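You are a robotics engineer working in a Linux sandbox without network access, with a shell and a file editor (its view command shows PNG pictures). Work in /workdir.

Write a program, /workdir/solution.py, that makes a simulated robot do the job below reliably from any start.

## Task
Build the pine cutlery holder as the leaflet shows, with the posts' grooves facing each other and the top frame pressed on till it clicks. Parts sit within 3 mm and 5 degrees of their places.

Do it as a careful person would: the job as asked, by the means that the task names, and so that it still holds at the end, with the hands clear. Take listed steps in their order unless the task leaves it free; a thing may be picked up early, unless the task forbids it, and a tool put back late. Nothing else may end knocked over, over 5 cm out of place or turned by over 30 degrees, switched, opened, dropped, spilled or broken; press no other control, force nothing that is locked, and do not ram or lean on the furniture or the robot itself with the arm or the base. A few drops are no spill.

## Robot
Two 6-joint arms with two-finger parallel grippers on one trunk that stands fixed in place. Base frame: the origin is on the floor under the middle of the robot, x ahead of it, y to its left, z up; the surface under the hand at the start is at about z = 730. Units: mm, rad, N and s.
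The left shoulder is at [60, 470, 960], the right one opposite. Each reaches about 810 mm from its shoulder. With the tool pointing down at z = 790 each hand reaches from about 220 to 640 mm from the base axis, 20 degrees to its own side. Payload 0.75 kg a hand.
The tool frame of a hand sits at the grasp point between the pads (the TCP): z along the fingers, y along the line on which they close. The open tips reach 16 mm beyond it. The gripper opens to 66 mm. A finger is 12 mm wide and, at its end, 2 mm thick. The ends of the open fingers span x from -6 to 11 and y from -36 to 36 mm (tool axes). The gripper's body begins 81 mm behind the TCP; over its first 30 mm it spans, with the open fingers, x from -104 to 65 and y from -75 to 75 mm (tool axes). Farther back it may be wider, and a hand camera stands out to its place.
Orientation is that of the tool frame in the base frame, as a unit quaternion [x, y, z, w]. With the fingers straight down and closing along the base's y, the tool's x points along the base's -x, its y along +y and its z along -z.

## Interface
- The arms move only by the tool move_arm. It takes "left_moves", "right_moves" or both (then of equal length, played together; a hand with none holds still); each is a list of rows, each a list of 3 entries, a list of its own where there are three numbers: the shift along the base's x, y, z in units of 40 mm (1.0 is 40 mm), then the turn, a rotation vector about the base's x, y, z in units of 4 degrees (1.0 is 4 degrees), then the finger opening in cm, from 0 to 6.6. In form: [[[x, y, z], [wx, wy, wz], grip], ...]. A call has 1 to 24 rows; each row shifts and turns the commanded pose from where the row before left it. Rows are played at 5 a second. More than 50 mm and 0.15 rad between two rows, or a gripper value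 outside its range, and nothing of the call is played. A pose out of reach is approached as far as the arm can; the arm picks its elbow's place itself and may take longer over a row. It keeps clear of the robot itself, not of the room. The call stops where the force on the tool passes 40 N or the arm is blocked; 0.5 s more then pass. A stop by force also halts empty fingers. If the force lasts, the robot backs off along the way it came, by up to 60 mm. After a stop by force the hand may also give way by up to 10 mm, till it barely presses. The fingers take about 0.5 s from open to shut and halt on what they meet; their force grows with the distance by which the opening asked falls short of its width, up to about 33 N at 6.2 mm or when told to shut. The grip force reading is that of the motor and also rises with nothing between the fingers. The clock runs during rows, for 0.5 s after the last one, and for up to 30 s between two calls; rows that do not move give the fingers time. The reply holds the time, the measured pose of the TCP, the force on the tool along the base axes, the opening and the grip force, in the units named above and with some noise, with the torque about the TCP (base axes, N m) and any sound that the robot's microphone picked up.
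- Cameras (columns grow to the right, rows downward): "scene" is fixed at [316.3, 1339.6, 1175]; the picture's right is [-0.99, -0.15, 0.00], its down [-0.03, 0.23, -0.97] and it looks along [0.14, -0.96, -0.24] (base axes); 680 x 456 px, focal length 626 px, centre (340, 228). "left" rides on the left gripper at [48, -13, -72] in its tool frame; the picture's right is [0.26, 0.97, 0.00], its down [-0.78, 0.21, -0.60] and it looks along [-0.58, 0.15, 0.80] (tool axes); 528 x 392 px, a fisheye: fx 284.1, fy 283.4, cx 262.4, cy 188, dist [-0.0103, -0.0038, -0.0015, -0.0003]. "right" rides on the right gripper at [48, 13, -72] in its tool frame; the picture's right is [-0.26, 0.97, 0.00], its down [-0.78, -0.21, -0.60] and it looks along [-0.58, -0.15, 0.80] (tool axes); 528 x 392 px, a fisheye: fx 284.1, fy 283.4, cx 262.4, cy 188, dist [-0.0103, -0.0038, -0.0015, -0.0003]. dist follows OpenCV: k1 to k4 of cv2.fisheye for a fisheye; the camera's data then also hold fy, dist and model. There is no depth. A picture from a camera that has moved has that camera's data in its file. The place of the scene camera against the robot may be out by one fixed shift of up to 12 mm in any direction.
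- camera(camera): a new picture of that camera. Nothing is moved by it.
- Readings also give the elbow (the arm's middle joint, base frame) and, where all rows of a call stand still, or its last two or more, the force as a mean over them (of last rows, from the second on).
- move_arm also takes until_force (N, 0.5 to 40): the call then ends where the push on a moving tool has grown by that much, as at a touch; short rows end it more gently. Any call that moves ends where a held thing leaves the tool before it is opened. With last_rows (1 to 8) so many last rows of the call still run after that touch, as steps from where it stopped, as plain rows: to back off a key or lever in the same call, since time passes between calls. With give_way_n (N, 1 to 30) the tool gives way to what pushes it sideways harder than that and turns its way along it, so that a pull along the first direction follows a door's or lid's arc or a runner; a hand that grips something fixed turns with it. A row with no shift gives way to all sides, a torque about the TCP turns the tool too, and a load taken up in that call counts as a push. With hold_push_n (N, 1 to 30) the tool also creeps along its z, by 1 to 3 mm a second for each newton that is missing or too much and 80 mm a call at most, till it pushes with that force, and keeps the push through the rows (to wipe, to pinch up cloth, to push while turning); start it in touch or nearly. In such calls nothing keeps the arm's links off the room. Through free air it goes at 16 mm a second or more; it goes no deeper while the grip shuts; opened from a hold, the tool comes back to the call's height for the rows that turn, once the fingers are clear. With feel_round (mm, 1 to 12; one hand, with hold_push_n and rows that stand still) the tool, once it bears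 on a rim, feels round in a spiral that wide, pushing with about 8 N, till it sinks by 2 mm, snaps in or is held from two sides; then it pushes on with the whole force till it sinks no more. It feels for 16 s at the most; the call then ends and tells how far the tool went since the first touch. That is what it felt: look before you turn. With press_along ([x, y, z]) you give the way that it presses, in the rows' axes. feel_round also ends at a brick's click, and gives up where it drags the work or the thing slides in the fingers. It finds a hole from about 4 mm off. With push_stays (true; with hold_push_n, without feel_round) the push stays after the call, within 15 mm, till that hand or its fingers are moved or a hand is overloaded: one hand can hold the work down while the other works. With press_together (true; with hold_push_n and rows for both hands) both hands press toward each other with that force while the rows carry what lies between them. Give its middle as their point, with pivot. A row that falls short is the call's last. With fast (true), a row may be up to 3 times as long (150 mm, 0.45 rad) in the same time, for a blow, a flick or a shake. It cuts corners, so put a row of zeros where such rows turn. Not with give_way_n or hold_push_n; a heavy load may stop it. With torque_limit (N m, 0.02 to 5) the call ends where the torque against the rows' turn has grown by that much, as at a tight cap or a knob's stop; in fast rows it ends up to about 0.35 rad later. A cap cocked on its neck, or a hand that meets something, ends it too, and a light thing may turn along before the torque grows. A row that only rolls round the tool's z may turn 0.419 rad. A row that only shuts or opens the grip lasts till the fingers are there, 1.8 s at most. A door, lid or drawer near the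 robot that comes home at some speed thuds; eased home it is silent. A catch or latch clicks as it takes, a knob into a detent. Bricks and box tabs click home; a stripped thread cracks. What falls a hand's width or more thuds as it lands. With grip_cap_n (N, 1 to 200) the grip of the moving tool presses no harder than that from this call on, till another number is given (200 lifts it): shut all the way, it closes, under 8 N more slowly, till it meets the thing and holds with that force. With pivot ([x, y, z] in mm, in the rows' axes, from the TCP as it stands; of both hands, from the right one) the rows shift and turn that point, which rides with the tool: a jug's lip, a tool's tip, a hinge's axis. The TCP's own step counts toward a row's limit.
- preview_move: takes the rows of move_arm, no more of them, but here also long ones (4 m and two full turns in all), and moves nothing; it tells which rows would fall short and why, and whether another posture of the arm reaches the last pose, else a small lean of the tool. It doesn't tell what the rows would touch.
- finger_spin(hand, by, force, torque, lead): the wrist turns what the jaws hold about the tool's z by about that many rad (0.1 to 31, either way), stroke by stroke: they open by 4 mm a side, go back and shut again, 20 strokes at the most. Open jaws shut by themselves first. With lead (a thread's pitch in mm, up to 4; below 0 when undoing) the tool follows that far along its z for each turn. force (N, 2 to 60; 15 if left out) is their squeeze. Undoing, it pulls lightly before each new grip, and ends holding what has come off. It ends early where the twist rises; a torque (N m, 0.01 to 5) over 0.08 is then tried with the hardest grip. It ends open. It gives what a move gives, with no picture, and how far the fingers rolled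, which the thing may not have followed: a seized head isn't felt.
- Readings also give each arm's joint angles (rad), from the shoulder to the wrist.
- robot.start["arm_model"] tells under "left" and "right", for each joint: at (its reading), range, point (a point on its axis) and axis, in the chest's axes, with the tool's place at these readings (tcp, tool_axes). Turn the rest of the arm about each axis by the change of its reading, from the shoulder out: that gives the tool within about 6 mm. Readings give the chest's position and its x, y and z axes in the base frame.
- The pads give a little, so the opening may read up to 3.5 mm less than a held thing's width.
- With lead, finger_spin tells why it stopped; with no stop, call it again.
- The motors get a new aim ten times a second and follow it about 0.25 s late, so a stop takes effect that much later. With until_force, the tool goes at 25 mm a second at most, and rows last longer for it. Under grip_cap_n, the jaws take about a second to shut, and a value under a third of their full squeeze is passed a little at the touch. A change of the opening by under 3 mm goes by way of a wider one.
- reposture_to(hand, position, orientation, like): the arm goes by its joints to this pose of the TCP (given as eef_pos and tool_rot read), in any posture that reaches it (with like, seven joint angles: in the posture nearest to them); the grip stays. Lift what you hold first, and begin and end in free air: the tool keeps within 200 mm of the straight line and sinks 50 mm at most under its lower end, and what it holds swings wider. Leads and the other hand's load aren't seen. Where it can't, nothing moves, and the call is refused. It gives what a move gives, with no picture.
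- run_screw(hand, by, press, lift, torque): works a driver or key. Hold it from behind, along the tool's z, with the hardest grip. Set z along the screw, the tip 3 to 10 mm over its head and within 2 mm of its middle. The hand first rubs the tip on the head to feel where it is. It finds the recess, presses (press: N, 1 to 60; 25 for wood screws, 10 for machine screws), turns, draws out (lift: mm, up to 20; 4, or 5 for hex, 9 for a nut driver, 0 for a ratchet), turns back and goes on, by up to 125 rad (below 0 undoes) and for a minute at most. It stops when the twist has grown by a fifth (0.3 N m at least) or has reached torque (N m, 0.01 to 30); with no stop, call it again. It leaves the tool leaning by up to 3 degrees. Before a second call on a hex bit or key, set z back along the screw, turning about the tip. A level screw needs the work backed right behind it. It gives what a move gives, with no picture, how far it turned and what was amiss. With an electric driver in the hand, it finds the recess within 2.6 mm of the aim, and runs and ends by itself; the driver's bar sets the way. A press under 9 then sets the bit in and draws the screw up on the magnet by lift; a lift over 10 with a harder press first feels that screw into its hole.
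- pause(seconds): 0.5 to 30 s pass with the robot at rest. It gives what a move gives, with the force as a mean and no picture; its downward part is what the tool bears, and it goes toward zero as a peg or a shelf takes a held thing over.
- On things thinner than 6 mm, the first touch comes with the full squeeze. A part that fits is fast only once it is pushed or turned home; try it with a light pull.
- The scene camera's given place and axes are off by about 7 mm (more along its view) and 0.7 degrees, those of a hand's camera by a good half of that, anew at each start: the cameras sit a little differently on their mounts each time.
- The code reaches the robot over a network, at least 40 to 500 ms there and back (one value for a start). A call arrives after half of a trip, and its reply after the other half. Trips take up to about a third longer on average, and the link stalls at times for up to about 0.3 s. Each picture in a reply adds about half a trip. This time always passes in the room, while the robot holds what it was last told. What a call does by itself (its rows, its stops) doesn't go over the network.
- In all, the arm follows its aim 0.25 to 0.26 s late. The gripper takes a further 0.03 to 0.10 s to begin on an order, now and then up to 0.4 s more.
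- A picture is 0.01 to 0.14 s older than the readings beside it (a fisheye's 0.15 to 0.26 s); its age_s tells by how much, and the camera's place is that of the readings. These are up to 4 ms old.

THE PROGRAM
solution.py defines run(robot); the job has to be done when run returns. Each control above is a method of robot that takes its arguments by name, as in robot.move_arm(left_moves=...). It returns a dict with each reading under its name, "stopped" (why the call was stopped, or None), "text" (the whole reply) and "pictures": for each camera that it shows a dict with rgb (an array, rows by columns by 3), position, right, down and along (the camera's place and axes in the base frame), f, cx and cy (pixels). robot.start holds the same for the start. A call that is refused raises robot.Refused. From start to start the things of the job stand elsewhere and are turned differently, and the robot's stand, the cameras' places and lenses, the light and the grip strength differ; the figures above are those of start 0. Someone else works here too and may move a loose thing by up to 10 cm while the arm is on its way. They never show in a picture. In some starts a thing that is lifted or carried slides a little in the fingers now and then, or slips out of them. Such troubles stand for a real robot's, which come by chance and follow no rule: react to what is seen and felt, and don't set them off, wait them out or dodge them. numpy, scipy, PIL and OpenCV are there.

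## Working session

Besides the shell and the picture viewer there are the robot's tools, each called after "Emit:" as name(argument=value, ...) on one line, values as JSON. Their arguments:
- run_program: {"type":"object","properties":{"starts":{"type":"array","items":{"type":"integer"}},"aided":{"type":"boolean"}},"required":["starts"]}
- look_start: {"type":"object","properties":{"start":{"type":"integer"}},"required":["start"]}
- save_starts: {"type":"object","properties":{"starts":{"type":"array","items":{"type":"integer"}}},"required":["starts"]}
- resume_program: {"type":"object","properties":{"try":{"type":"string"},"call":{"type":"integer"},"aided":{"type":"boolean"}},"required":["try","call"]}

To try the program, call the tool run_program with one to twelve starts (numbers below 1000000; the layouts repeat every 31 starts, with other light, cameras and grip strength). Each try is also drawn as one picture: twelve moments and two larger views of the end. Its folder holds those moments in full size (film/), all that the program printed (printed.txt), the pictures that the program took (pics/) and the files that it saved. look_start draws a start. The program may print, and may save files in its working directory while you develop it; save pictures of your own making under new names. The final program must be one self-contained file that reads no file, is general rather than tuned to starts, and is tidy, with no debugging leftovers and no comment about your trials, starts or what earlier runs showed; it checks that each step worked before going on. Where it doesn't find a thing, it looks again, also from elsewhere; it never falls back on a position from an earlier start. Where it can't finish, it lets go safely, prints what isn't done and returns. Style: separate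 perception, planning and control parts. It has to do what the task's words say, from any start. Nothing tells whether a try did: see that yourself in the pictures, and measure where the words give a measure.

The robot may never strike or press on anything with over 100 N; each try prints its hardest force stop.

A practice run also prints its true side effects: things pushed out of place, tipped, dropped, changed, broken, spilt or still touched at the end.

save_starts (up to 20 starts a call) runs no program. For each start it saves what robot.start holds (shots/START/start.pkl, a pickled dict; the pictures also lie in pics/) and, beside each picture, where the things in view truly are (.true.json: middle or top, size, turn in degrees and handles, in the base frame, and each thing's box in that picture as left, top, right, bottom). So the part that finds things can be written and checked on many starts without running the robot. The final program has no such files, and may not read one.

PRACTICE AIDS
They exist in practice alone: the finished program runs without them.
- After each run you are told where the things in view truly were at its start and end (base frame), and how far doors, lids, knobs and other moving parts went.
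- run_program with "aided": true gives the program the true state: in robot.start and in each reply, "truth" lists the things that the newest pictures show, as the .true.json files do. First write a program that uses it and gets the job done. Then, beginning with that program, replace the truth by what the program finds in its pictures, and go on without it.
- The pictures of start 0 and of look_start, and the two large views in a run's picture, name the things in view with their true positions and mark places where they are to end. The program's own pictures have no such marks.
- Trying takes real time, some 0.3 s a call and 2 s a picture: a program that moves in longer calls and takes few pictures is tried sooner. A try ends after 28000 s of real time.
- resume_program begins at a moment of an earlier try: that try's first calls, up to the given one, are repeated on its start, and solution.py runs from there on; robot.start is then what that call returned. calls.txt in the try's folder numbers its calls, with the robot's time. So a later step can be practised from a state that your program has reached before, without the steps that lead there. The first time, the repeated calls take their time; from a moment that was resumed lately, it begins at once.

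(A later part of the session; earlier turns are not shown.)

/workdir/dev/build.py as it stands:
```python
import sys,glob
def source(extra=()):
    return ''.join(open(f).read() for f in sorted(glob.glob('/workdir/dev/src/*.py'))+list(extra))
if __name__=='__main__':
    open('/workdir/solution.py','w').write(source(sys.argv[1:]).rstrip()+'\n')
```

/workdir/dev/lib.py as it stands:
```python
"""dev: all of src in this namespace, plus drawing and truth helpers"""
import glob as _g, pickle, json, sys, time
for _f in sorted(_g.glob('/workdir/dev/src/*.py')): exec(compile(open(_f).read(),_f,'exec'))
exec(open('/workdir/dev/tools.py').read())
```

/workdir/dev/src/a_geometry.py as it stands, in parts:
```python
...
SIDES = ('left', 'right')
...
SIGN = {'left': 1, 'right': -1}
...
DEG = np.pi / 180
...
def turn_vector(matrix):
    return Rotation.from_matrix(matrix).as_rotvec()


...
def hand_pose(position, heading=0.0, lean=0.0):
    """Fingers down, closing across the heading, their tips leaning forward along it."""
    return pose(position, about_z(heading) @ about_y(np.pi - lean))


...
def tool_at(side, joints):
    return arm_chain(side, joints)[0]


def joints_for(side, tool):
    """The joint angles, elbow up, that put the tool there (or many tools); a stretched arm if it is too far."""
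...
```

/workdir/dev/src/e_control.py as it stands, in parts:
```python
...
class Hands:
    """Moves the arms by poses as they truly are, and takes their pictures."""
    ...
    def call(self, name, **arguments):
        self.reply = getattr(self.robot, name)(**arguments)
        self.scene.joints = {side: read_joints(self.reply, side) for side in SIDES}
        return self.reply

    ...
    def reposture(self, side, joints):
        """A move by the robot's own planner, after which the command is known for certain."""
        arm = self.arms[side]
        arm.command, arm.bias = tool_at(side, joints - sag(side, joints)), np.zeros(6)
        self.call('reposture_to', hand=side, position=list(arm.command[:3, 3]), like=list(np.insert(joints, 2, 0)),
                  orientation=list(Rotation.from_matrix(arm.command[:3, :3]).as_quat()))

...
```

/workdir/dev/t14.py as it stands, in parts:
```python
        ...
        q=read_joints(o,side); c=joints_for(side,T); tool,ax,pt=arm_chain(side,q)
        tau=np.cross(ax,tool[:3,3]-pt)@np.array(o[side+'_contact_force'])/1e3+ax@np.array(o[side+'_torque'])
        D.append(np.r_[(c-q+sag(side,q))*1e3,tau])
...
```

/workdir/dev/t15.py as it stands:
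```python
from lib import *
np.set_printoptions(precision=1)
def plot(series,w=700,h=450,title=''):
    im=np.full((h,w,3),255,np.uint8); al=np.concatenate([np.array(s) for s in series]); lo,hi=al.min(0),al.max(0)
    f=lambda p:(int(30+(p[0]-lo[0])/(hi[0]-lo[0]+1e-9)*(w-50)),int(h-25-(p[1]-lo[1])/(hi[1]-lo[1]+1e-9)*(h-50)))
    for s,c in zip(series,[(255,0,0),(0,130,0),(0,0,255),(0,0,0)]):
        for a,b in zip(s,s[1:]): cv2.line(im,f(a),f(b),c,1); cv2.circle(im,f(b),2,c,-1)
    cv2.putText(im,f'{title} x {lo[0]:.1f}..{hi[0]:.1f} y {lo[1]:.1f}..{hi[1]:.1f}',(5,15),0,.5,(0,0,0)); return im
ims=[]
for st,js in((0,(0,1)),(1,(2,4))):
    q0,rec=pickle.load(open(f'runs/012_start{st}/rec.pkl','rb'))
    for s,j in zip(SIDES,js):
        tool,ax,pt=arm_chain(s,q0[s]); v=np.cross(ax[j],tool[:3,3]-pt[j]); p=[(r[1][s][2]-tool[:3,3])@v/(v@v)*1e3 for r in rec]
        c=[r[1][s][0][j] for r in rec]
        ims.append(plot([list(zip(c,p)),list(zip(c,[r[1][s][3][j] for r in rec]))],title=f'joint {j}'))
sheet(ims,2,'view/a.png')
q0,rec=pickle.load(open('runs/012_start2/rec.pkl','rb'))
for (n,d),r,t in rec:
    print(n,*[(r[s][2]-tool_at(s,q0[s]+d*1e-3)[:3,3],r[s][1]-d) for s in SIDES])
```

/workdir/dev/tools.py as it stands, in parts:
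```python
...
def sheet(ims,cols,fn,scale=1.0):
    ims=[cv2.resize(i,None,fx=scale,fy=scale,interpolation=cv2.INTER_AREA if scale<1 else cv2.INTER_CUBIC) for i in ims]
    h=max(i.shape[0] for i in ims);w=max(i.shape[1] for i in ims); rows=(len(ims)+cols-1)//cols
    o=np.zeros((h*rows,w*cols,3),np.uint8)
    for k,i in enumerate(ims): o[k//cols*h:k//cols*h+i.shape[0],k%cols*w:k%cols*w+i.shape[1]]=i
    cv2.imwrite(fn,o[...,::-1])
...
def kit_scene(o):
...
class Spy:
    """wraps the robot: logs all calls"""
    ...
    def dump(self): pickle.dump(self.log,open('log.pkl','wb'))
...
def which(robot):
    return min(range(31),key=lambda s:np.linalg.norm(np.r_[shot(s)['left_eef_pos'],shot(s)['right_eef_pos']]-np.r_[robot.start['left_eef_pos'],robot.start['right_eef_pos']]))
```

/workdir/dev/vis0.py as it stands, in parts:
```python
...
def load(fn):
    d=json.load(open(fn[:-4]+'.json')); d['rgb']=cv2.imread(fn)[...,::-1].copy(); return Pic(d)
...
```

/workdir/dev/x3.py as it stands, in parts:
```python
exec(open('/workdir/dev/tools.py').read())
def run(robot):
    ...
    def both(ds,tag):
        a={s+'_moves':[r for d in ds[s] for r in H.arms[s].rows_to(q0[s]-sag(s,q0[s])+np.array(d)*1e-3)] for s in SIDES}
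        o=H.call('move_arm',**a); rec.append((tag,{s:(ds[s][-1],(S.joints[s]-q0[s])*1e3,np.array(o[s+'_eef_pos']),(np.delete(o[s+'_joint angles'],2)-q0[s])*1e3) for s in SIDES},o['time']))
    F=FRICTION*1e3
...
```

View /workdir/view/a.png

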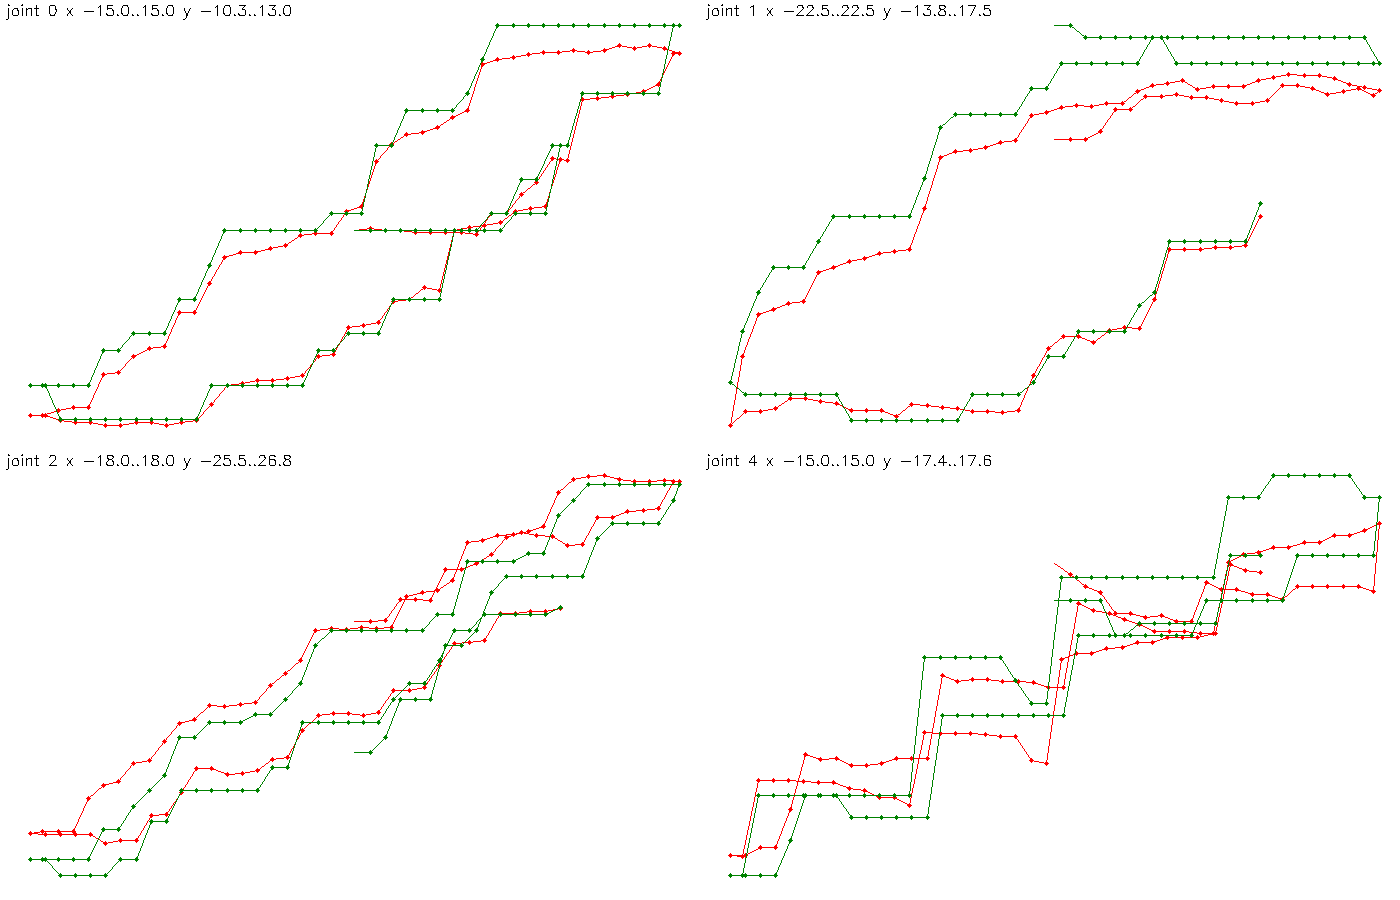

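```bash
cd /workdir; cat > dev/t16.py <<'E'
from lib import *
np.set_printoptions(precision=1)
for st,s,j,rg in((1,'right',4,range(0,70)),(0,'left',0,range(8,64))):
    q0,rec=pickle.load(open(f'runs/012_start{st}/rec.pkl','rb')); T0=tool_at(s,q0[s])
    for k in rg:
        r=rec[k][1][s]; c=tool_at(s,q0[s]+r[0]*1e-3); T=tool_at(s,q0[s]+r[1]*1e-3)
        print(k,round(r[0][j],1),np.round((r[3]-rec[0][1][s][3])/1.534).astype(int),r[1],'cmd',c[:3,3]-T0[:3,3],'pos',T[:3,3]-T0[:3,3],'rot',turn_vector(T[:3,:3]@T0[:3,:3].T)*1e3)
E
python dev/t16.py; head -c 1500 runs/012_start1/calls.txt
```

```text
0 0.0 [0 0 0 0 0 0] [ 2.4 -8.1  4.8  3.2  6.3  4.8] cmd [0. 0. 0.] pos [-2.8  0.9  2.1] rot [ 2.8  4.  -3.5]
1 0.7 [ 0  0 -1  0  0  0] [ 2.2 -7.5  3.7  3.3  7.   4.6] cmd [-0.1 -0.  -0. ] pos [-2.6  0.9  2.2] rot [ 2.8  4.  -3.5]
2 1.4 [ 0  1 -1  0  0  0] [ 2.3 -8.2  4.6  2.7  4.8  4.9] cmd [-0.3 -0.1 -0. ] pos [-2.4  0.9  2.3] rot [ 2.9  2.  -3.5]
3 2.1 [ 0  1 -1  0  0  0] [ 2.2 -8.   3.9  2.8  5.2  4.8] cmd [-0.4 -0.1 -0.1] pos [-2.3  0.9  2.4] rot [ 2.9  2.  -3.5]
4 2.8 [ 0  1 -1  0 -2  0] [ 2.2 -7.8  4.2  2.3  2.8  5. ] cmd [-0.5 -0.2 -0.1] pos [-1.9  0.9  2.3] rot [ 3.1  0.  -3.5]
5 3.5 [ 0  1 -1  0 -2  0] [ 2.2 -7.8  4.2  2.3  2.8  5. ] cmd [-0.7 -0.2 -0.1] pos [-1.9  0.9  2.3] rot [ 3.1  0.  -3.5]
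6 4.2 [ 0  1 -1  0 -2  0] [ 2.1 -7.4  3.9  2.3  2.7  4.9] cmd [-0.8 -0.3 -0.1] pos [-1.8  0.9  2.2] rot [ 3.1  0.  -3.5]
7 4.9 [ 0  1 -1  0 -2  0] [ 1.9 -7.5  4.1  2.3  2.6  4.7] cmd [-0.9 -0.3 -0.2] pos [-1.8  0.8  2.2] rot [ 3.1  0.  -3.5]
8 5.6 [ 0  1 -2  0 -2  0] [ 1.8 -7.2  3.6  2.3  2.8  4.6] cmd [-1.  -0.3 -0.2] pos [-1.7  0.8  2.2] rot [ 3.1  0.  -3.5]
9 6.3 [ 0  1 -2  0 -2  0] [ 2.  -8.5  5.8  1.8 -0.3  4.9] cmd [-1.2 -0.4 -0.2] pos [-1.7  0.8  2.2] rot [ 3.3 -2.1 -3.3]
10 7.0 [ 0  1 -2  0  0  0] [ 1.4 -8.1  5.1  2.9  4.1  3.9] cmd [-1.3 -0.4 -0.2] pos [-2.3  0.5  2.1] rot [ 2.9  2.  -3.5]
11 7.7 [ 0  1 -2  0  0  0] [ 2.2 -7.6  4.   0.6  5.2  5.6] cmd [-1.4 -0.5 -0.3] pos [-2.2  0.5  2.2] rot [ 1.   1.8 -3.6]
12 8.4 [ 0  1 -2  0  0  0] [ 2.2 -7.6  4.   0.6  5.2  5.6] cmd [-1.6 -0.5 -0.3] pos [-2.2  0.5  2.2] rot [ 1.   1.8 -3.6]
13 9.1 [ 0  1 -2  0  0  0] [ 2.1 -7.3  3.5  0.6  5.4  5.5] cmd [-1.7 -0.6 -0.3] pos [-2.1  0.5  2.2] rot [ 1.   1.8 -3.6]
14 9.8 [ 0  1 -2  0  0  0] [ 2.1 -7.3  3.5  0.6  5.4  5.5] cmd [-1.8 -0.6 -0.3] pos [-2.1  0.5  2.2] rot [ 1.   1.8 -3.6]
15 10.5 [ 0  1 -2  0  0  0] [ 2.  -7.   3.   0.6  5.6  5.4] cmd [-2.  -0.6 -0.4] pos [-2.   0.5  2.2] rot [ 1.   1.8 -3.6]
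16 11.2 [ 0  1 -2  0  3  0] [ 1.3 -5.6 -0.   2.  11.   2.1] cmd [-2.1 -0.7 -0.4] pos [-2.2  0.3  2.3] rot [ 0.4  5.8 -1.6]
17 11.9 [ 0  1 -2 -1  3  0] [ 1.3 -5.6 -0.   2.  11.   2.1] cmd [-2.2 -0.7 -0.4] pos [-2.2  0.3  2.3] rot [ 0.4  5.8 -1.6]
18 12.6 [ 0  1 -2 -1  3  0] [ 1.3 -5.6 -0.   2.  11.   2.1] cmd [-2.4 -0.8 -0.4] pos [-2.2  0.3  2.3] rot [ 0.4  5.8 -1.6]
19 13.3 [ 0  1 -3 -1  3  0] [ 1.3 -5.6 -0.   2.  11.   2.1] cmd [-2.5 -0.8 -0.4] pos [-2.2  0.3  2.3] rot [ 0.4  5.8 -1.6]
20 14.0 [ 0  2 -3 -1  3  0] [ 1.3 -5.6 -0.   2.  11.   2.1] cmd [-2.6 -0.9 -0.5] pos [-2.2  0.3  2.3] rot [ 0.4  5.8 -1.6]
21 14.7 [ 0  2 -3 -1  3  0] [ 1.2 -5.3 -0.5  2.  11.2  2. ] cmd [-2.8 -0.9 -0.5] pos [-2.1  0.3  2.3] rot [ 0.4  5.8 -1.6]
22 15.0 [ 0  2 -3 -1  6  0] [ 2.3 -6.2  1.2  0.6 14.8  3.6] cmd [-2.8 -0.9 -0.5] pos [-3.3  0.2  2.1] rot [-1.9  9.6 -1.8]
23 14.3 [ 0  2 -3 -1  6  0] [ 2.2 -6.   0.6  0.7 15.3  3.5] cmd [-2.7 -0.9 -0.5] pos [-3.2  0.2  2.2] rot [-1.9  9.6 -1.8]
24 13.6 [ 0  2 -3 -1  7  0] [ 2.2 -5.7  0.1  0.7 15.4  3.4] cmd [-2.5 -0.8 -0.4] pos [-3.1  0.2  2.2] rot [-1.9  9.6 -1.8]
25 12.9 [ 0  2 -3 -1  7  0] [ 2.2 -5.7  0.1  0.7 15.4  3.4] cmd [-2.4 -0.8 -0.4] pos [-3.1  0.2  2.2] rot [-1.9  9.6 -1.8]
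26 12.2 [ 0  2 -3 -1  7  0] [ 2.1 -5.5 -0.6  0.7 15.9  3.3] cmd [-2.3 -0.7 -0.4] pos [-3.   0.2  2.3] rot [-1.9  9.6 -1.8]
27 11.5 [ 0  2 -3 -1  7  0] [ 2.1 -5.5 -0.6  0.7 15.9  3.3] cmd [-2.2 -0.7 -0.4] pos [-3.   0.2  2.3] rot [-1.9  9.6 -1.8]
28 10.8 [ 0  2 -5 -1  7  0] [ 2.  -5.2 -1.   0.7 16.1  3.3] cmd [-2.  -0.7 -0.4] pos [-2.9  0.2  2.3] rot [-1.9  9.6 -1.8]
29 10.1 [ 0  2 -5 -1  7  0] [ 2.  -5.2 -1.   0.7 16.1  3.3] cmd [-1.9 -0.6 -0.3] pos [-2.9  0.2  2.3] rot [-1.9  9.6 -1.8]
30 9.4 [ 0  2 -5 -1  6  0] [ 2.2 -6.1  0.5  0.2 13.4  3.6] cmd [-1.8 -0.6 -0.3] pos [-2.8  0.2  2.3] rot [-1.7  7.6 -1.8]
31 8.7 [ 0  2 -5 -1  6  0] [ 2.4 -6.   0.4  0.1 13.5  3.9] cmd [-1.6 -0.5 -0.3] pos [-2.8  0.3  2.3] rot [-1.7  7.6 -1.8]
32 8.0 [ 0  2 -5 -1  6  0] [ 2.  -5.4 -0.2  0.2 13.5  3.5] cmd [-1.5 -0.5 -0.3] pos [-2.6  0.2  2.2] rot [-1.7  7.6 -1.8]
33 7.3 [ 0  2 -5 -1  1  0] [ 1.1 -5.9 -0.5  1.   7.9  2.3] cmd [-1.4 -0.4 -0.2] pos [-1.4  0.3  2.7] rot [ 0.8  1.8 -1.7]
34 6.6 [-1  2 -5 -1  1  0] [ 1.1 -5.5 -0.8  1.   7.8  2.3] cmd [-1.2 -0.4 -0.2] pos [-1.3  0.3  2.6] rot [ 0.8  1.8 -1.7]
35 5.9 [-1  2 -5 -1  1  0] [ 1.1 -5.5 -0.8  1.   7.8  2.3] cmd [-1.1 -0.4 -0.2] pos [-1.3  0.3  2.6] rot [ 0.8  1.8 -1.7]
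36 5.2 [-1  2 -5 -1  1  0] [ 1.1 -5.5 -0.8  1.   7.8  2.3] cmd [-1.  -0.3 -0.2] pos [-1.3  0.3  2.6] rot [ 0.8  1.8 -1.7]
37 4.5 [-1  2 -5 -1  1  0] [ 1.  -5.1 -1.1  1.   7.7  2.2] cmd [-0.8 -0.3 -0.2] pos [-1.2  0.3  2.5] rot [ 0.8  1.8 -1.7]
38 3.8 [-1  2 -5 -1  1  0] [ 1.  -5.1 -1.1  1.   7.7  2.2] cmd [-0.7 -0.2 -0.1] pos [-1.2  0.3  2.5] rot [ 0.8  1.8 -1.7]
39 3.1 [-1  2 -5 -1  1  0] [ 0.9 -4.7 -1.5  1.1  7.8  2.1] cmd [-0.6 -0.2 -0.1] pos [-1.1  0.3  2.5] rot [ 0.8  1.8 -1.7]
40 2.4 [-1  3 -5 -1  1  0] [ 0.9 -4.8 -1.7  1.1  8.1  2.1] cmd [-0.4 -0.1 -0.1] pos [-1.1  0.3  2.6] rot [ 0.8  1.8 -1.7]
41 1.7 [-1  3 -5 -1  1  0] [ 0.9 -4.5 -2.2  1.1  8.3  2. ] cmd [-0.3 -0.1 -0.1] pos [-1.   0.3  2.6] rot [ 0.8  1.8 -1.7]
42 1.0 [-1  3 -5 -1  1  0] [ 0.9 -4.5 -2.2  1.1  8.3  2. ] cmd [-0.2 -0.1 -0. ] pos [-1.   0.3  2.6] rot [ 0.8  1.8 -1.7]
43 0.3 [-1  3 -5 -1  1 -1] [ 0.8 -4.2 -2.7  1.1  8.5  1.9] cmd [-0.1 -0.  -0. ] pos [-0.9  0.3  2.6] rot [ 0.8  1.8 -1.7]
44 -0.4 [-1  3 -5 -1 -6  0] [ 0.4 -4.9 -0.7  3.  -3.6  0.8] cmd [0.1 0.  0. ] pos [0.8 1.  2.7] rot [ 5.6 -7.9 -1.2]
45 -1.1 [-1  3 -5 -1 -6 -1] [ 1.  -4.6 -0.8  0.7 -3.3  2.3] cmd [0.2 0.1 0. ] pos [0.8 0.9 2.6] rot [ 3.7 -8.1 -1.4]
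46 -1.8 [-1  3 -5 -1 -5 -1] [ 0.7 -3.5 -2.7  1.8  1.3  1.5] cmd [0.3 0.1 0.1] pos [0.4 0.8 2.5] rot [ 3.3 -4.1 -1.4]
47 -2.5 [-1  3 -5 -1 -3 -1] [ 0.7 -3.5 -2.7  1.8  1.3  1.5] cmd [0.5 0.2 0.1] pos [0.4 0.8 2.5] rot [ 3.3 -4.1 -1.4]
48 -3.2 [-1  3 -5 -1 -3 -1] [ 0.5 -3.6 -2.5  1.8  1.2  1.3] cmd [0.6 0.2 0.1] pos [0.4 0.7 2.5] rot [ 3.3 -4.1 -1.4]
49 -3.9 [-1  3 -5 -1 -3 -1] [ 0.5 -3.5 -2.3  1.8  0.9  1.3] cmd [0.7 0.2 0.1] pos [0.4 0.7 2.4] rot [ 3.3 -4.1 -1.4]
50 -4.6 [-1  3 -5 -1 -3 -1] [ 0.5 -3.5 -2.3  1.8  0.9  1.3] cmd [0.9 0.3 0.2] pos [0.4 0.7 2.4] rot [ 3.3 -4.1 -1.4]
51 -5.3 [-1  3 -5 -1 -3 -1] [ 0.5 -3.5 -2.3  1.8  0.9  1.3] cmd [1.  0.3 0.2] pos [0.4 0.7 2.4] rot [ 3.3 -4.1 -1.4]
52 -6.0 [-1  3 -5 -1 -3 -1] [ 0.5 -3.4 -2.2  1.8  0.7  1.3] cmd [1.1 0.4 0.2] pos [0.4 0.7 2.3] rot [ 3.3 -4.1 -1.4]
53 -6.7 [ -1   3  -3  -1 -11  -1] [  0.4  -3.5   0.4   1.9 -10.1   1.3] cmd [1.3 0.4 0.2] pos [1.7 1.1 1.9] rot [  6.  -11.9  -1.2]
54 -7.4 [ -1   3  -2  -1 -11  -1] [  0.2  -3.8   1.3   2.  -10.6   1.1] cmd [1.4 0.5 0.3] pos [1.6 1.  1.8] rot [  6.  -11.9  -1.2]
55 -8.1 [ -1   3  -2  -1 -11  -1] [  0.2  -3.8   1.3   2.  -10.6   1.1] cmd [1.5 0.5 0.3] pos [1.6 1.  1.8] rot [  6.  -11.9  -1.2]
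56 -8.8 [ -1   3  -2  -1 -11  -1] [  0.3  -4.    1.9   1.9 -11.    1.2] cmd [1.6 0.5 0.3] pos [1.5 1.  1.7] rot [  6.  -11.9  -1.2]
57 -9.5 [ -1   3  -2  -1 -11  -1] [  0.1  -4.    2.3   2.  -11.4   1. ] cmd [1.8 0.6 0.3] pos [1.5 0.9 1.6] rot [  6.  -11.9  -1.2]
58 -10.2 [ -1   3  -2  -1 -11  -1] [  0.1  -4.3   2.7   2.  -11.6   1.1] cmd [1.9 0.6 0.4] pos [1.4 0.9 1.6] rot [  6.  -11.9  -1.2]
59 -10.9 [ -1   3  -2  -1 -11  -1] [  0.1  -4.3   2.7   2.  -11.6   1.1] cmd [2.  0.7 0.4] pos [1.4 0.9 1.6] rot [  6.  -11.9  -1.2]
60 -11.6 [ -1   3  -2  -1 -11  -1] [  0.1  -4.2   2.9   2.  -11.8   1.1] cmd [2.2 0.7 0.4] pos [1.4 0.9 1.5] rot [  6.  -11.9  -1.2]
61 -12.3 [ -1   3  -2  -1 -11  -1] [ -0.1  -4.3   3.1   2.  -11.9   0.8] cmd [2.3 0.8 0.4] pos [1.4 0.8 1.5] rot [  6.  -11.9  -1.2]
62 -13.0 [ -1   3  -2  -1 -11  -1] [ -0.1  -4.3   3.1   2.  -11.9   0.8] cmd [2.4 0.8 0.5] pos [1.4 0.8 1.5] rot [  6.  -11.9  -1.2]
63 -13.7 [ -1   3  -2  -1 -11  -1] [ -0.1  -4.3   3.1   2.  -11.9   0.8] cmd [2.6 0.8 0.5] pos [1.4 0.8 1.5] rot [  6.  -11.9  -1.2]
64 -14.4 [ -1   3  -2  -1 -16  -1] [  1.   -3.7   2.2   0.2 -17.4   2.7] cmd [2.7 0.9 0.5] pos [2.6 1.4 1.7] rot [  6.5 -17.8  -1.3]
65 -15.0 [ -1   3  -2  -1 -16  -1] [  1.   -3.6   2.4   0.2 -17.7   2.7] cmd [2.8 0.9 0.5] pos [2.6 1.4 1.6] rot [  6.5 -17.8  -1.3]
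66 -14.3 [ -1   3  -1  -1 -16  -1] [  1.   -3.6   2.4   0.2 -17.7   2.7] cmd [2.7 0.9 0.5] pos [2.6 1.4 1.6] rot [  6.5 -17.8  -1.3]
67 -13.6 [ -1   3  -1  -1 -16  -1] [  0.9  -3.9   3.2   0.  -18.3   4.7] cmd [2.5 0.8 0.5] pos [2.5 1.3 1.5] rot [  6.7 -17.8  -3.3]
68 -12.9 [ -1   3  -1  -1 -16  -1] [  0.9  -3.9   3.2   0.  -18.3   4.7] cmd [2.4 0.8 0.5] pos [2.5 1.3 1.5] rot [  6.7 -17.8  -3.3]
69 -12.2 [ -1   3  -1  -1 -14  -1] [  0.6  -4.5   4.9   0.8 -17.4   2.1] cmd [2.3 0.7 0.4] pos [1.9 1.1 1.2] rot [  6.3 -15.9  -1.3]
8 5.6 [ 0  1 -3 -1  0 -1] [ 0.3 -8.1  2.9  1.2  2.2  1.2] cmd [-2.  -2.1  0. ] pos [-1.   0.4  3.1] rot [-3.1 -1.2  1.1]
9 6.3 [ 1  2 -3 -1  1 -1] [ 2.5 -7.9  2.5 -1.2  3.2  4.1] cmd [-2.2 -2.3  0. ] pos [-1.5  0.   3.1] rot [-1.2 -1.9  1.3]
10 7.0 [ 1  2 -3 -1  1 -1] [ 2.5 -8.   2.3 -1.2  3.5  4.1] cmd [-2.5 -2.6  0. ] pos [-1.5  0.   3.2] rot [-1.2 -1.9  1.3]
11 7.7 [ 2  2 -3 -1  2 -1] [ 3.6 -7.5  1.5 -1.2  3.9  3.3] cmd [-2.7 -2.8  0. ] pos [-1.8 -0.5  3.2] rot [-1.1 -2.  -0.6]
12 8.4 [ 2  2 -5 -1  2 -1] [ 4.7 -9.   3.9 -2.3  1.2  4.8] cmd [-3.  -3.1  0. ] pos [-2.1 -0.7  3.3] rot [-1.7 -3.8 -0.5]
13 9.1 [ 3  2 -5 -1  2 -1] [ 5.8 -7.9  1.8 -1.4  4.1  3.7] cmd [-3.2 -3.4  0. ] pos [-2.6 -1.2  3.3] rot [-0.9 -2.  -2.4]
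14 9.8 [ 3  2 -5 -1  2 -1] [ 5.6 -7.2  0.6 -1.4  4.5  3.5] cmd [-3.4 -3.6  0. ] pos [-2.4 -1.3  3.3] rot [-0.9 -2.  -2.4]
15 10.5 [ 5  2 -5 -3  3 -1] [ 9.3 -7.3  0.8 -1.7  4.4  2.9] cmd [-3.7 -3.9  0. ] pos [-3.7 -2.6  3.3] rot [-0.6 -2.3 -6.9]
16 11.2 [ 5  2 -6 -3  3 -1] [ 9.3 -6.9 -0.2 -1.7  5.   2.9] cmd [-3.9 -4.1  0. ] pos [-3.6 -2.7  3.4] rot [-0.6 -2.3 -6.9]
17 11.9 [ 5  3 -6 -3  3 -1] [ 9.5 -6.7 -0.6 -1.7  5.2  3. ] cmd [-4.2 -4.4  0. ] pos [-3.6 -2.8  3.4] rot [-0.6 -2.3 -6.9]
18 12.6 [ 5  3 -6 -3  3 -1] [ 9.6 -6.2 -0.4 -1.7  4.4  3.2] cmd [-4.4 -4.6  0. ] pos [-3.6 -2.9  3.1] rot [-0.6 -2.3 -6.9]
19 13.3 [ 5  3 -6 -3  3 -1] [ 9.8 -5.9 -0.7 -1.8  4.6  3.4] cmd [-4.7 -4.9  0. ] pos [-3.6 -3.   3.1] rot [-0.6 -2.3 -6.9]
20 14.0 [ 5  3 -7 -3  3 -1] [10.2 -5.1 -1.7 -1.9  4.8  3.8] cmd [-4.9 -5.1  0. ] pos [-3.6 -3.3  3. ] rot [-0.6 -2.3 -6.9]
21 14.7 [ 8  5 -7 -4  5 -1] [12.1 -5.6 -1.3 -2.   4.7  3.2] cmd [-5.2 -5.4  0. ] pos [-4.3 -3.9  3.1] rot [-0.5 -2.5 -9.4]
22 15.0 [ 8  5 -8 -4  5  0] [12.1 -5.2 -2.3 -2.   5.3  3.1] cmd [-5.3 -5.5  0. ] pos [-4.2 -4.   3.2] rot [-0.5 -2.5 -9.4]
23 14.3 [ 8  5 -8 -4  5  0] [12.4 -4.8 -3.3 -2.   5.9  3.5] cmd [-5.  -5.3  0. ] pos [-4.2 -4.2  3.3] rot [-0.5 -2.5 -9.4]
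24 13.6 [ 8  5 -8 -4  5  0] [12.5 -4.5 -3.7 -2.1  6.1  3.6] cmd [-4.8 -5.   0. ] pos [-4.2 -4.3  3.3] rot [-0.5 -2.5 -9.4]
25 12.9 [ 8  5 -8 -4  5  0] [12.4 -4.4 -4.3 -2.   6.5  3.5] cmd [-4.5 -4.7  0. ] pos [-4.1 -4.3  3.4] rot [-0.5 -2.5 -9.4]
26 12.2 [ 8  5 -9 -4  5  0] [12.6 -4.1 -4.7 -2.1  6.7  3.6] cmd [-4.3 -4.5  0. ] pos [-4.1 -4.4  3.4] rot [-0.5 -2.5 -9.4]
27 11.5 [ 8  5 -9 -4  5  0] [12.3 -3.6 -5.3 -2.   6.7  3.3] cmd [-4.  -4.2  0. ] pos [-3.9 -4.4  3.3] rot [-0.5 -2.5 -9.4]
28 10.8 [ 8  5 -9 -4  5  0] [12.1 -3.3 -5.7 -2.   6.8  3.1] cmd [-3.8 -4.   0. ] pos [-3.8 -4.4  3.3] rot [-0.5 -2.5 -9.4]
29 10.1 [ 8  5 -9 -4  5  0] [12.3 -3.1 -6.1 -2.   7.   3.3] cmd [-3.6 -3.7  0. ] pos [-3.8 -4.5  3.3] rot [-0.5 -2.5 -9.4]
30 9.4 [ 8  5 -9 -4  5  0] [12.1 -2.8 -6.5 -2.   7.1  3.1] cmd [-3.3 -3.5  0. ] pos [-3.7 -4.5  3.3] rot [-0.5 -2.5 -9.4]
31 8.7 [ 8  5 -9 -4  5  0] [12.1 -2.8 -6.5 -2.   7.1  3.1] cmd [-3.1 -3.2  0. ] pos [-3.7 -4.5  3.3] rot [-0.5 -2.5 -9.4]
32 8.0 [ 8  5 -9 -4  5  0] [12.  -2.6 -6.9 -1.9  7.3  3. ] cmd [-2.8 -2.9  0. ] pos [-3.6 -4.5  3.3] rot [-0.5 -2.5 -9.4]
33 7.3 [ 8  5 -9 -4  5 -3] [12.5 -2.2 -7.3 -3.8  8.2  2.3] cmd [-2.6 -2.7  0. ] pos [-3.6 -4.4  3.2] rot [  1.5  -3.3 -11.1]
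34 6.6 [ 8  5 -9 -4  5 -3] [12.4 -1.9 -7.7 -3.8  8.3  2.1] cmd [-2.3 -2.4  0. ] pos [-3.5 -4.4  3.2] rot [  1.5  -3.3 -11.1]
35 5.9 [ 7  5 -9 -4  5 -3] [12.1 -1.8 -7.5 -3.8  8.   1.8] cmd [-2.1 -2.2  0. ] pos [-3.4 -4.3  3.1] rot [  1.5  -3.3 -11.1]
36 5.2 [ 5  5 -9 -4 -1 -3] [ 9.  -2.3 -6.  -3.  -2.   0.5] cmd [-1.8 -1.9  0. ] pos [-1.3 -4.4  3.2] rot [-5.1 -9.3 -9.3]
37 4.5 [ 5  5 -9 -3 -1 -3] [ 8.6 -2.4 -5.4 -2.9 -2.4 -0. ] cmd [-1.6 -1.7  0. ] pos [-1.2 -4.2  3.1] rot [-5.1 -9.3 -9.3]
38 3.8 [ 5  5 -8 -3 -3 -3] [ 8.  -2.6 -4.  -2.8 -3.6 -0.6] cmd [-1.3 -1.4  0. ] pos [-1.1 -3.9  2.8] rot [-5.1 -9.3 -9.3]
39 3.1 [ 5  5 -8 -3 -3 -3] [ 7.8 -2.4 -3.8 -3.  -4.   1.8] cmd [-1.1 -1.1  0. ] pos [-1.  -3.8  2.6] rot [-5.2 -9.1 -6.8]
40 2.4 [ 5  5 -8 -3 -3 -3] [ 7.6 -3.  -2.4 -3.  -4.7  1.7] cmd [-0.8 -0.9  0. ] pos [-1.1 -3.6  2.5] rot [-5.2 -9.1 -6.8]
41 1.7 [ 3  5 -7 -3 -3 -3] [ 7.  -2.7 -1.9 -2.8 -5.6  1. ] cmd [-0.6 -0.6  0. ] pos [-0.9 -3.4  2.2] rot [-5.2 -9.1 -6.8]
42 1.0 [ 3  5 -7 -3 -3 -3] [ 6.1 -2.8 -1.  -2.8 -6.4  2. ] cmd [-0.4 -0.4  0. ] pos [-0.6 -3.   2. ] rot [-5.4 -9.1 -4.9]
43 0.3 [ 1  5 -6 -3 -3 -4] [ 2.9 -2.3 -2.1 -1.5 -4.1  0.3] cmd [-0.1 -0.1  0. ] pos [ 0.2 -1.9  2. ] rot [-4.9 -7.1 -3.1]
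44 -0.4 [ 1  5 -6 -3 -3 -4] [ 2.7 -2.2 -1.9 -1.5 -4.4 -0. ] cmd [0.1 0.1 0. ] pos [ 0.3 -1.8  1.9] rot [-4.9 -7.1 -3.1]
45 -1.1 [ 1  5 -5 -3 -3 -5] [ 1.7 -2.5  0.7 -2.4 -4.1 -0.6] cmd [0.4 0.4 0. ] pos [ 0.2 -0.8  1.2] rot [-2.3 -5.9 -3. ]
46 -1.8 [ 0  5 -3 -3 -3 -5] [ 1.7 -2.8  1.9 -2.4 -5.  -0.6] cmd [0.6 0.7 0. ] pos [ 0.1 -0.7  1. ] rot [-2.3 -5.9 -3. ]
47 -2.5 [ 0  5 -3 -3 -3 -5] [ 1.5 -3.   2.3 -2.4 -5.1 -0.8] cmd [0.9 0.9 0. ] pos [ 0.1 -0.6  1. ] rot [-2.3 -5.9 -3. ]
48 -3.2 [ 0  5 -3 -4 -3 -3] [ 1.8 -3.4  2.7 -4.7 -4.3  2.8] cmd [1.1 1.2 0. ] pos [ 0.1 -0.2  1. ] rot [-0.6 -6.4 -0.3]
49 -3.9 [ 0  5 -3 -4 -3 -1] [ 1.7 -3.6  3.1 -4.7 -4.5  2.7] cmd [1.4 1.4 0. ] pos [ 0.1 -0.1  1. ] rot [-0.6 -6.4 -0.3]
50 -4.6 [ 0  5 -3 -4 -3 -1] [ 1.4 -3.6  3.1 -4.6 -4.5  2.3] cmd [1.6 1.7 0. ] pos [0.2 0.  1. ] rot [-0.6 -6.4 -0.3]
51 -5.3 [ 0  5 -3 -4 -3 -1] [ 1.4 -3.6  3.1 -4.6 -4.5  2.3] cmd [1.8 2.  0. ] pos [0.2 0.  1. ] rot [-0.6 -6.4 -0.3]
52 -6.0 [ 0  5 -3 -4 -3 -1] [ 1.1 -3.6  3.1 -4.7 -4.5  4.1] cmd [2.1 2.2 0. ] pos [0.3 0.1 1. ] rot [-0.7 -6.3  1.6]
53 -6.7 [-1  5 -3 -4 -3 -1] [-0.5 -3.9  3.2 -4.4 -4.4  2.3] cmd [2.3 2.5 0. ] pos [0.8 0.7 1.1] rot [-0.7 -6.3  1.6]
54 -7.4 [-3  5 -3 -4 -3 -1] [-2.3 -3.9  4.7 -4.1 -5.8  0.4] cmd [2.6 2.7 0. ] pos [1.3 1.4 0.7] rot [-0.7 -6.3  1.6]
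55 -8.1 [-3  5 -3 -4 -3 -1] [-2.7 -2.7  2.8 -3.1 -3.3 -0.3] cmd [2.8 3.  0. ] pos [1.3 1.4 0.6] rot [-0.  -4.5  1.5]
56 -8.8 [-4  5 -3 -4 -3 -3] [-4.7 -3.2  2.9 -3.  -2.8  0.2] cmd [3.1 3.3 0. ] pos [1.9 2.2 0.8] rot [-0.1 -4.2  4.1]
57 -9.5 [-4  5 -3 -4 -3 -3] [-4.8 -3.3  3.4 -2.9 -3.3  0.1] cmd [3.3 3.5 0. ] pos [1.9 2.3 0.7] rot [-0.1 -4.2  4.1]
58 -10.2 [-4  5 -3 -4 -1 -3] [-4.8 -2.8  2.3 -4.  -0.   0.4] cmd [3.6 3.8 0. ] pos [1.8 2.7 0.7] rot [ 2.4 -3.   4.2]
59 -10.9 [-5  5 -3 -4 -3 -3] [-6.2 -3.4  3.2 -2.8 -3.   0.5] cmd [3.8 4.1 0. ] pos [2.4 2.8 0.8] rot [-0.3 -4.2  5.9]
60 -11.6 [-5  5 -3 -4 -3 -3] [-6.4 -3.6  3.6 -2.8 -3.2  0.3] cmd [4.  4.3 0. ] pos [2.4 2.9 0.8] rot [-0.3 -4.2  5.9]
61 -12.3 [-6  5 -3 -4 -6 -3] [ -8.5  -4.5   7.2  -2.4 -10.5   0.1] cmd [4.3 4.6 0. ] pos [3.4 3.3 0.3] rot [-3.7 -7.2  7.8]
62 -13.0 [-6  5 -1 -4 -6 -3] [ -8.5  -4.9   8.2  -2.4 -11.1   0. ] cmd [4.5 4.8 0. ] pos [3.3 3.4 0.2] rot [-3.7 -7.2  7.8]
63 -13.7 [-6  5 -1 -4 -6 -3] [-8.2 -3.4  5.6 -3.5 -7.3  0.7] cmd [4.8 5.1 0. ] pos [3.3 3.5 0.2] rot [-1.2 -6.   7.9]
1 1.4 s reposture_to
2 2.8 s reposture_to
3 3.6 s move_arm
4 4.4 s move_arm
5 5.1 s move_arm
6 5.9 s move_arm
7 6.7 s move_arm
8 7.4 s move_arm
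9 8.2 s move_arm
10 9.1 s move_arm
11 9.8 s move_arm
12 10.6 s move_arm
13 11.4 s move_arm
14 12.2 s move_arm
15 12.9 s move_arm
16 13.7 s move_arm
17 14.5 s move_arm
18 15.4 s move_arm
19 16.2 s move_arm
20 16.9 s move_arm
21 17.7 s move_arm
22 18.5 s move_arm
23 19.3 s move_arm
24 20.0 s move_arm
25 20.8 s move_arm
26 21.6 s move_arm
27 22.3 s move_arm
28 23.1 s move_arm
29 23.9 s move_arm
30 24.6 s move_arm
31 25.4 s move_arm
32 26.2 s move_arm
33 27.0 s move_arm
34 27.9 s move_arm
35 28.7 s move_arm
36 29.4 s move_arm
37 30.2 s move_arm
38 31.0 s move_arm
39 31.8 s move_arm
40 32.5 s move_arm
41 33.3 s move_arm
42 34.0 s move_arm
43 34.8 s move_arm
44 35.6 s move_arm
45 36.4 s move_arm
46 37.1 s move_arm
47 37.9 s move_arm
48 38.6 s move_arm
49 39.4 s move_arm
50 40.2 s move_arm
51 40.9 s move_arm
52 41.7 s move_arm
53 42.5 s move_arm
54 43.2 s move_arm
55 44.0 s move_arm
56 44.8 s move_arm
57 45.5 s move_arm
58 46.3 s move_arm
59 47.1 s move_arm
60 47.8 s move_arm
61 48.6 s move_arm
62 49.4 s move_arm
63 50.2 s move_arm
64 51.0 s move_arm
65 51.7 s move_arm
66 52.5 s move_arm
67 53.3 s move_arm
68 54.0 s move_arm
69 54.8 s move_arm
70 55.6 s move_arm
71 56.3 s move_arm
72 57.1 s move_arm
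73 57.9 s move_arm
74 58.6 s move_arm
75 59.4 s move_arm
76 60.2 s move_arm
77 60.9 s move_arm
78 61.7 s move_arm
79 62.5 s move_arm
80 63.2 s m
```

```bash
cd /workdir; cat > dev/x4.py <<'E'
exec(open('/workdir/dev/tools.py').read())
def run(robot):
    st=which(robot); robot=Spy(robot); S,B=kit_scene(robot.start); H=Hands(robot,S); rec=[]
    q0={s:joints_for(s,hand_pose([520,470*SIGN[s],950],0,10*DEG)) for s in SIDES}
    for s in SIDES: H.reposture(s,q0[s])
    a,b={0:(0,4),1:(5,2),2:(1,3)}[st]
    step=lambda j,k:[[k*.005*(j==i) for i in range(3)],[k*.01*(j==i+3) for i in range(3)],6.6]
    for k in [20,20]+[1]*45+[0]*8+[-20,-20]+[-1]*30:
        o=H.call('move_arm',left_moves=[step(a,k)],right_moves=[step(b,k)])
        rec.append((k,{s:((S.joints[s]-q0[s])*1e3,np.array(o[s+'_eef_pos']),(np.delete(o[s+'_joint angles'],2)-q0[s])*1e3,o[s+'_contact_force'],o[s+'_torque']) for s in SIDES},o['time']))
    pickle.dump((q0,rec,a,b),open('rec.pkl','wb'))
E
python dev/build.py dev/x4.py
```

```text
(no output)
```

Emit:
run_program(starts=[0,1,2])

```text
start 0: the program ran to its end; ended at 83 s after 89 calls; force stops 0; side effects: none; picture: runs/013_start0/film.png
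truly, at the start (base frame, mm): pine base middle [480.0, 100.0, 740.0], turned 98.0 degrees; corner post middle [395.0, 462.0, 793.0], turned 0.0 degrees; corner post middle [394.0, 396.0, 793.0], turned -90.0 degrees; corner post middle [394.0, 330.0, 793.0], turned 180.0 degrees; corner post middle [393.0, 264.0, 793.0], turned 0.0 degrees; wide panel middle [477.0, 362.0, 782.0], turned 90.0 degrees; wide panel middle [562.0, 361.0, 782.0], turned 90.0 degrees; narrow panel middle [370.0, -128.0, 782.0], turned -86.0 degrees; narrow panel middle [455.0, -122.0, 782.0], turned -86.0 degrees; narrow panel middle [539.0, -117.0, 782.0], turned -86.0 degrees; top frame middle [369.0, -272.0, 752.0], turned -107.0 degrees; post board middle [479.0, 362.0, 743.0], turned -90.0 degrees; panel board middle [459.0, -197.0, 743.0], turned -86.0 degrees
truly, at the end (base frame, mm): pine base middle [480.0, 100.0, 740.0], turned 98.0 degrees; corner post middle [395.0, 462.0, 793.0], turned 0.0 degrees; corner post middle [394.0, 396.0, 793.0], turned -90.0 degrees; corner post middle [394.0, 330.0, 793.0], turned 180.0 degrees; corner post middle [393.0, 264.0, 793.0], turned 0.0 degrees; wide panel middle [477.0, 362.0, 782.0], turned 90.0 degrees; wide panel middle [562.0, 361.0, 782.0], turned 90.0 degrees; narrow panel middle [370.0, -128.0, 782.0], turned -86.0 degrees; narrow panel middle [455.0, -122.0, 782.0], turned -86.0 degrees; narrow panel middle [539.0, -117.0, 782.0], turned -86.0 degrees; top frame middle [369.0, -272.0, 752.0], turned -107.0 degrees; post board middle [479.0, 362.0, 743.0], turned -90.0 degrees; kettle switch middle [826.0, -346.0, 929.0], turned to 0.0 degrees (shut 0.0, open 14.0); panel board middle [459.0, -197.0, 743.0], turned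 -86.0 degrees; kettle lid middle [840.0, -255.0, 924.0], turned to -0.0 degrees (shut 0.0, open 82.0); cutlery holder leaflet middle [860.0, 307.0, 863.0], turned -97.0 degrees
truly, parts that move: kettle switch turns from 0 (shut) to 14 (open) degrees: 0 at the start, 0 to 0 on the way, 0 at the end; kettle lid turns from 0 (shut) to 82 (open) degrees: -0 at the start, -0 to -0 on the way, -0 at the end

start 1: the program ran to its end; ended at 70 s after 89 calls; force stops 0; side effects: none; picture: runs/013_start1/film.png
truly, at the start (base frame, mm): pine base middle [470.0, -154.0, 740.0], turned 118.0 degrees; corner post middle [376.0, 247.0, 793.0], turned 0.0 degrees; corner post middle [376.0, 181.0, 793.0], turned -90.0 degrees; corner post middle [377.0, 115.0, 793.0], turned -180.0 degrees; corner post middle [377.0, 49.0, 793.0], turned 0.0 degrees; wide panel middle [459.0, 148.0, 782.0], turned 90.0 degrees; wide panel middle [544.0, 148.0, 782.0], turned 90.0 degrees; narrow panel middle [366.0, -357.0, 782.0], turned -93.0 degrees; narrow panel middle [451.0, -361.0, 782.0], turned -93.0 degrees; narrow panel middle [536.0, -365.0, 782.0], turned -93.0 degrees; top frame middle [360.0, -480.0, 752.0], turned -94.0 degrees; post board middle [462.0, 148.0, 743.0], turned -90.0 degrees; panel board middle [447.0, -436.0, 743.0], turned -93.0 degrees; silver sachet middle [687.0, -102.0, 733.0]
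truly, at the end (base frame, mm): pine base middle [470.0, -154.0, 740.0], turned 118.0 degrees; corner post middle [376.0, 247.0, 793.0], turned 0.0 degrees; corner post middle [376.0, 181.0, 793.0], turned -90.0 degrees; corner post middle [377.0, 115.0, 793.0], turned -180.0 degrees; corner post middle [377.0, 49.0, 793.0], turned 0.0 degrees; wide panel middle [459.0, 148.0, 782.0], turned 90.0 degrees; wide panel middle [544.0, 148.0, 782.0], turned 90.0 degrees; narrow panel middle [366.0, -357.0, 782.0], turned -93.0 degrees; narrow panel middle [451.0, -361.0, 782.0], turned -93.0 degrees; narrow panel middle [536.0, -365.0, 782.0], turned -93.0 degrees; top frame middle [360.0, -480.0, 752.0], turned -94.0 degrees; panel board middle [447.0, -436.0, 743.0], turned -93.0 degrees; kettle switch middle [826.0, -546.0, 929.0], turned to 0.0 degrees (shut 0.0, open 14.0); kettle lid middle [840.0, -455.0, 924.0], turned to -0.0 degrees (shut 0.0, open 82.0); cup middle [714.0, -267.0, 767.0], turned -86.0 degrees; electric kettle middle [835.0, -490.0, 831.0], turned -98.0 degrees
truly, parts that move: kettle switch turns from 0 (shut) to 14 (open) degrees: 0 at the start, 0 to 0 on the way, 0 at the end; kettle lid turns from 0 (shut) to 82 (open) degrees: -0 at the start, -0 to -0 on the way, -0 at the end

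start 2: the program ran to its end; ended at 102 s after 89 calls; force stops 0; side effects: none; picture: runs/013_start2/film.png
truly, at the start (base frame, mm): pine base middle [428.0, -59.0, 740.0], turned -43.0 degrees; corner post middle [308.0, 301.0, 793.0], turned 1.0 degrees; corner post middle [309.0, 235.0, 793.0], turned -89.0 degrees; corner post middle [309.0, 169.0, 793.0], turned -179.0 degrees; corner post middle [310.0, 103.0, 793.0], turned 1.0 degrees; wide panel middle [391.0, 202.0, 782.0], turned 91.0 degrees; wide panel middle [476.0, 203.0, 782.0], turned 91.0 degrees; narrow panel middle [320.0, -265.0, 782.0], turned -90.0 degrees; narrow panel middle [405.0, -265.0, 782.0], turned -90.0 degrees; narrow panel middle [490.0, -265.0, 782.0], turned -90.0 degrees; top frame middle [436.0, -494.0, 751.0], turned 67.0 degrees; panel board middle [405.0, -340.0, 743.0], turned -90.0 degrees; post board middle [394.0, 202.0, 743.0], turned -89.0 degrees; cup middle [664.0, -217.0, 767.0], turned -86.0 degrees; saucer middle [663.0, -200.0, 741.0], turned -90.0 degrees; silver sachet middle [637.0, -52.0, 733.0]
truly, at the end (base frame, mm): pine base middle [428.0, -59.0, 740.0], turned -43.0 degrees; corner post middle [308.0, 301.0, 793.0], turned 1.0 degrees; corner post middle [309.0, 235.0, 793.0], turned -89.0 degrees; corner post middle [309.0, 169.0, 793.0], turned -179.0 degrees; corner post middle [310.0, 103.0, 793.0], turned 1.0 degrees; wide panel middle [391.0, 202.0, 782.0], turned 91.0 degrees; wide panel middle [476.0, 203.0, 782.0], turned 91.0 degrees; narrow panel middle [320.0, -265.0, 782.0], turned -90.0 degrees; narrow panel middle [405.0, -265.0, 782.0], turned -90.0 degrees; narrow panel middle [490.0, -265.0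, 782.0], turned -90.0 degrees; top frame middle [436.0, -494.0, 751.0], turned 67.0 degrees; kettle switch middle [776.0, -496.0, 929.0], turned to 0.0 degrees (shut 0.0, open 14.0); kettle lid middle [790.0, -406.0, 924.0], turned to -0.0 degrees (shut 0.0, open 82.0); panel board middle [405.0, -340.0, 743.0], turned -90.0 degrees; electric kettle middle [785.0, -440.0, 831.0], turned -99.0 degrees; cup middle [664.0, -217.0, 767.0], turned -86.0 degrees
truly, parts that move: kettle switch turns from 0 (shut) to 14 (open) degrees: 0 at the start, 0 to 0 on the way, 0 at the end; kettle lid turns from 0 (shut) to 82 (open) degrees: -0 at the start, -0 to -0 on the way, -0 at the end
```

```bash
cd /workdir; sed -n '/^def plot/,/return im$/p' dev/t15.py >> dev/tools.py; cat > dev/t17.py <<'E'
from lib import *
ims=[]
for st in(0,1,2):
    q0,rec,a,b=pickle.load(open(f'runs/013_start{st}/rec.pkl','rb'))
    for s,j in zip(SIDES,(a,b)):
        c=np.cumsum([r[0] for r in rec])*(.2 if j<3 else .698); T0=tool_at(s,q0[s]); T=[tool_at(s,q0[s]+r[1][s][0]*1e-3) for r in rec]
        v=np.array([np.r_[t[:3,3]-T0[:3,3],turn_vector(t[:3,:3]@T0[:3,:3].T)*1e3] for t in T]); k=np.arange(len(c))
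        J=np.array([r[1][s][2] for r in rec]); J-=J[0]
        ims.append(plot([list(zip(k,v[:,j])),list(zip(k,c))],title=f'axis {j}'))
        js={0:(1,2,4),1:(0,5,3),2:(1,2,4),3:(0,3,5),4:(1,2,4),5:(5,3,0)}[j]
        ims.append(plot([list(zip(k,J[:,i])) for i in js],title=f'joints {js}'))
sheet(ims,4,'view/a.png',.7)
E
python dev/t17.py
```

```text
(no output)
```

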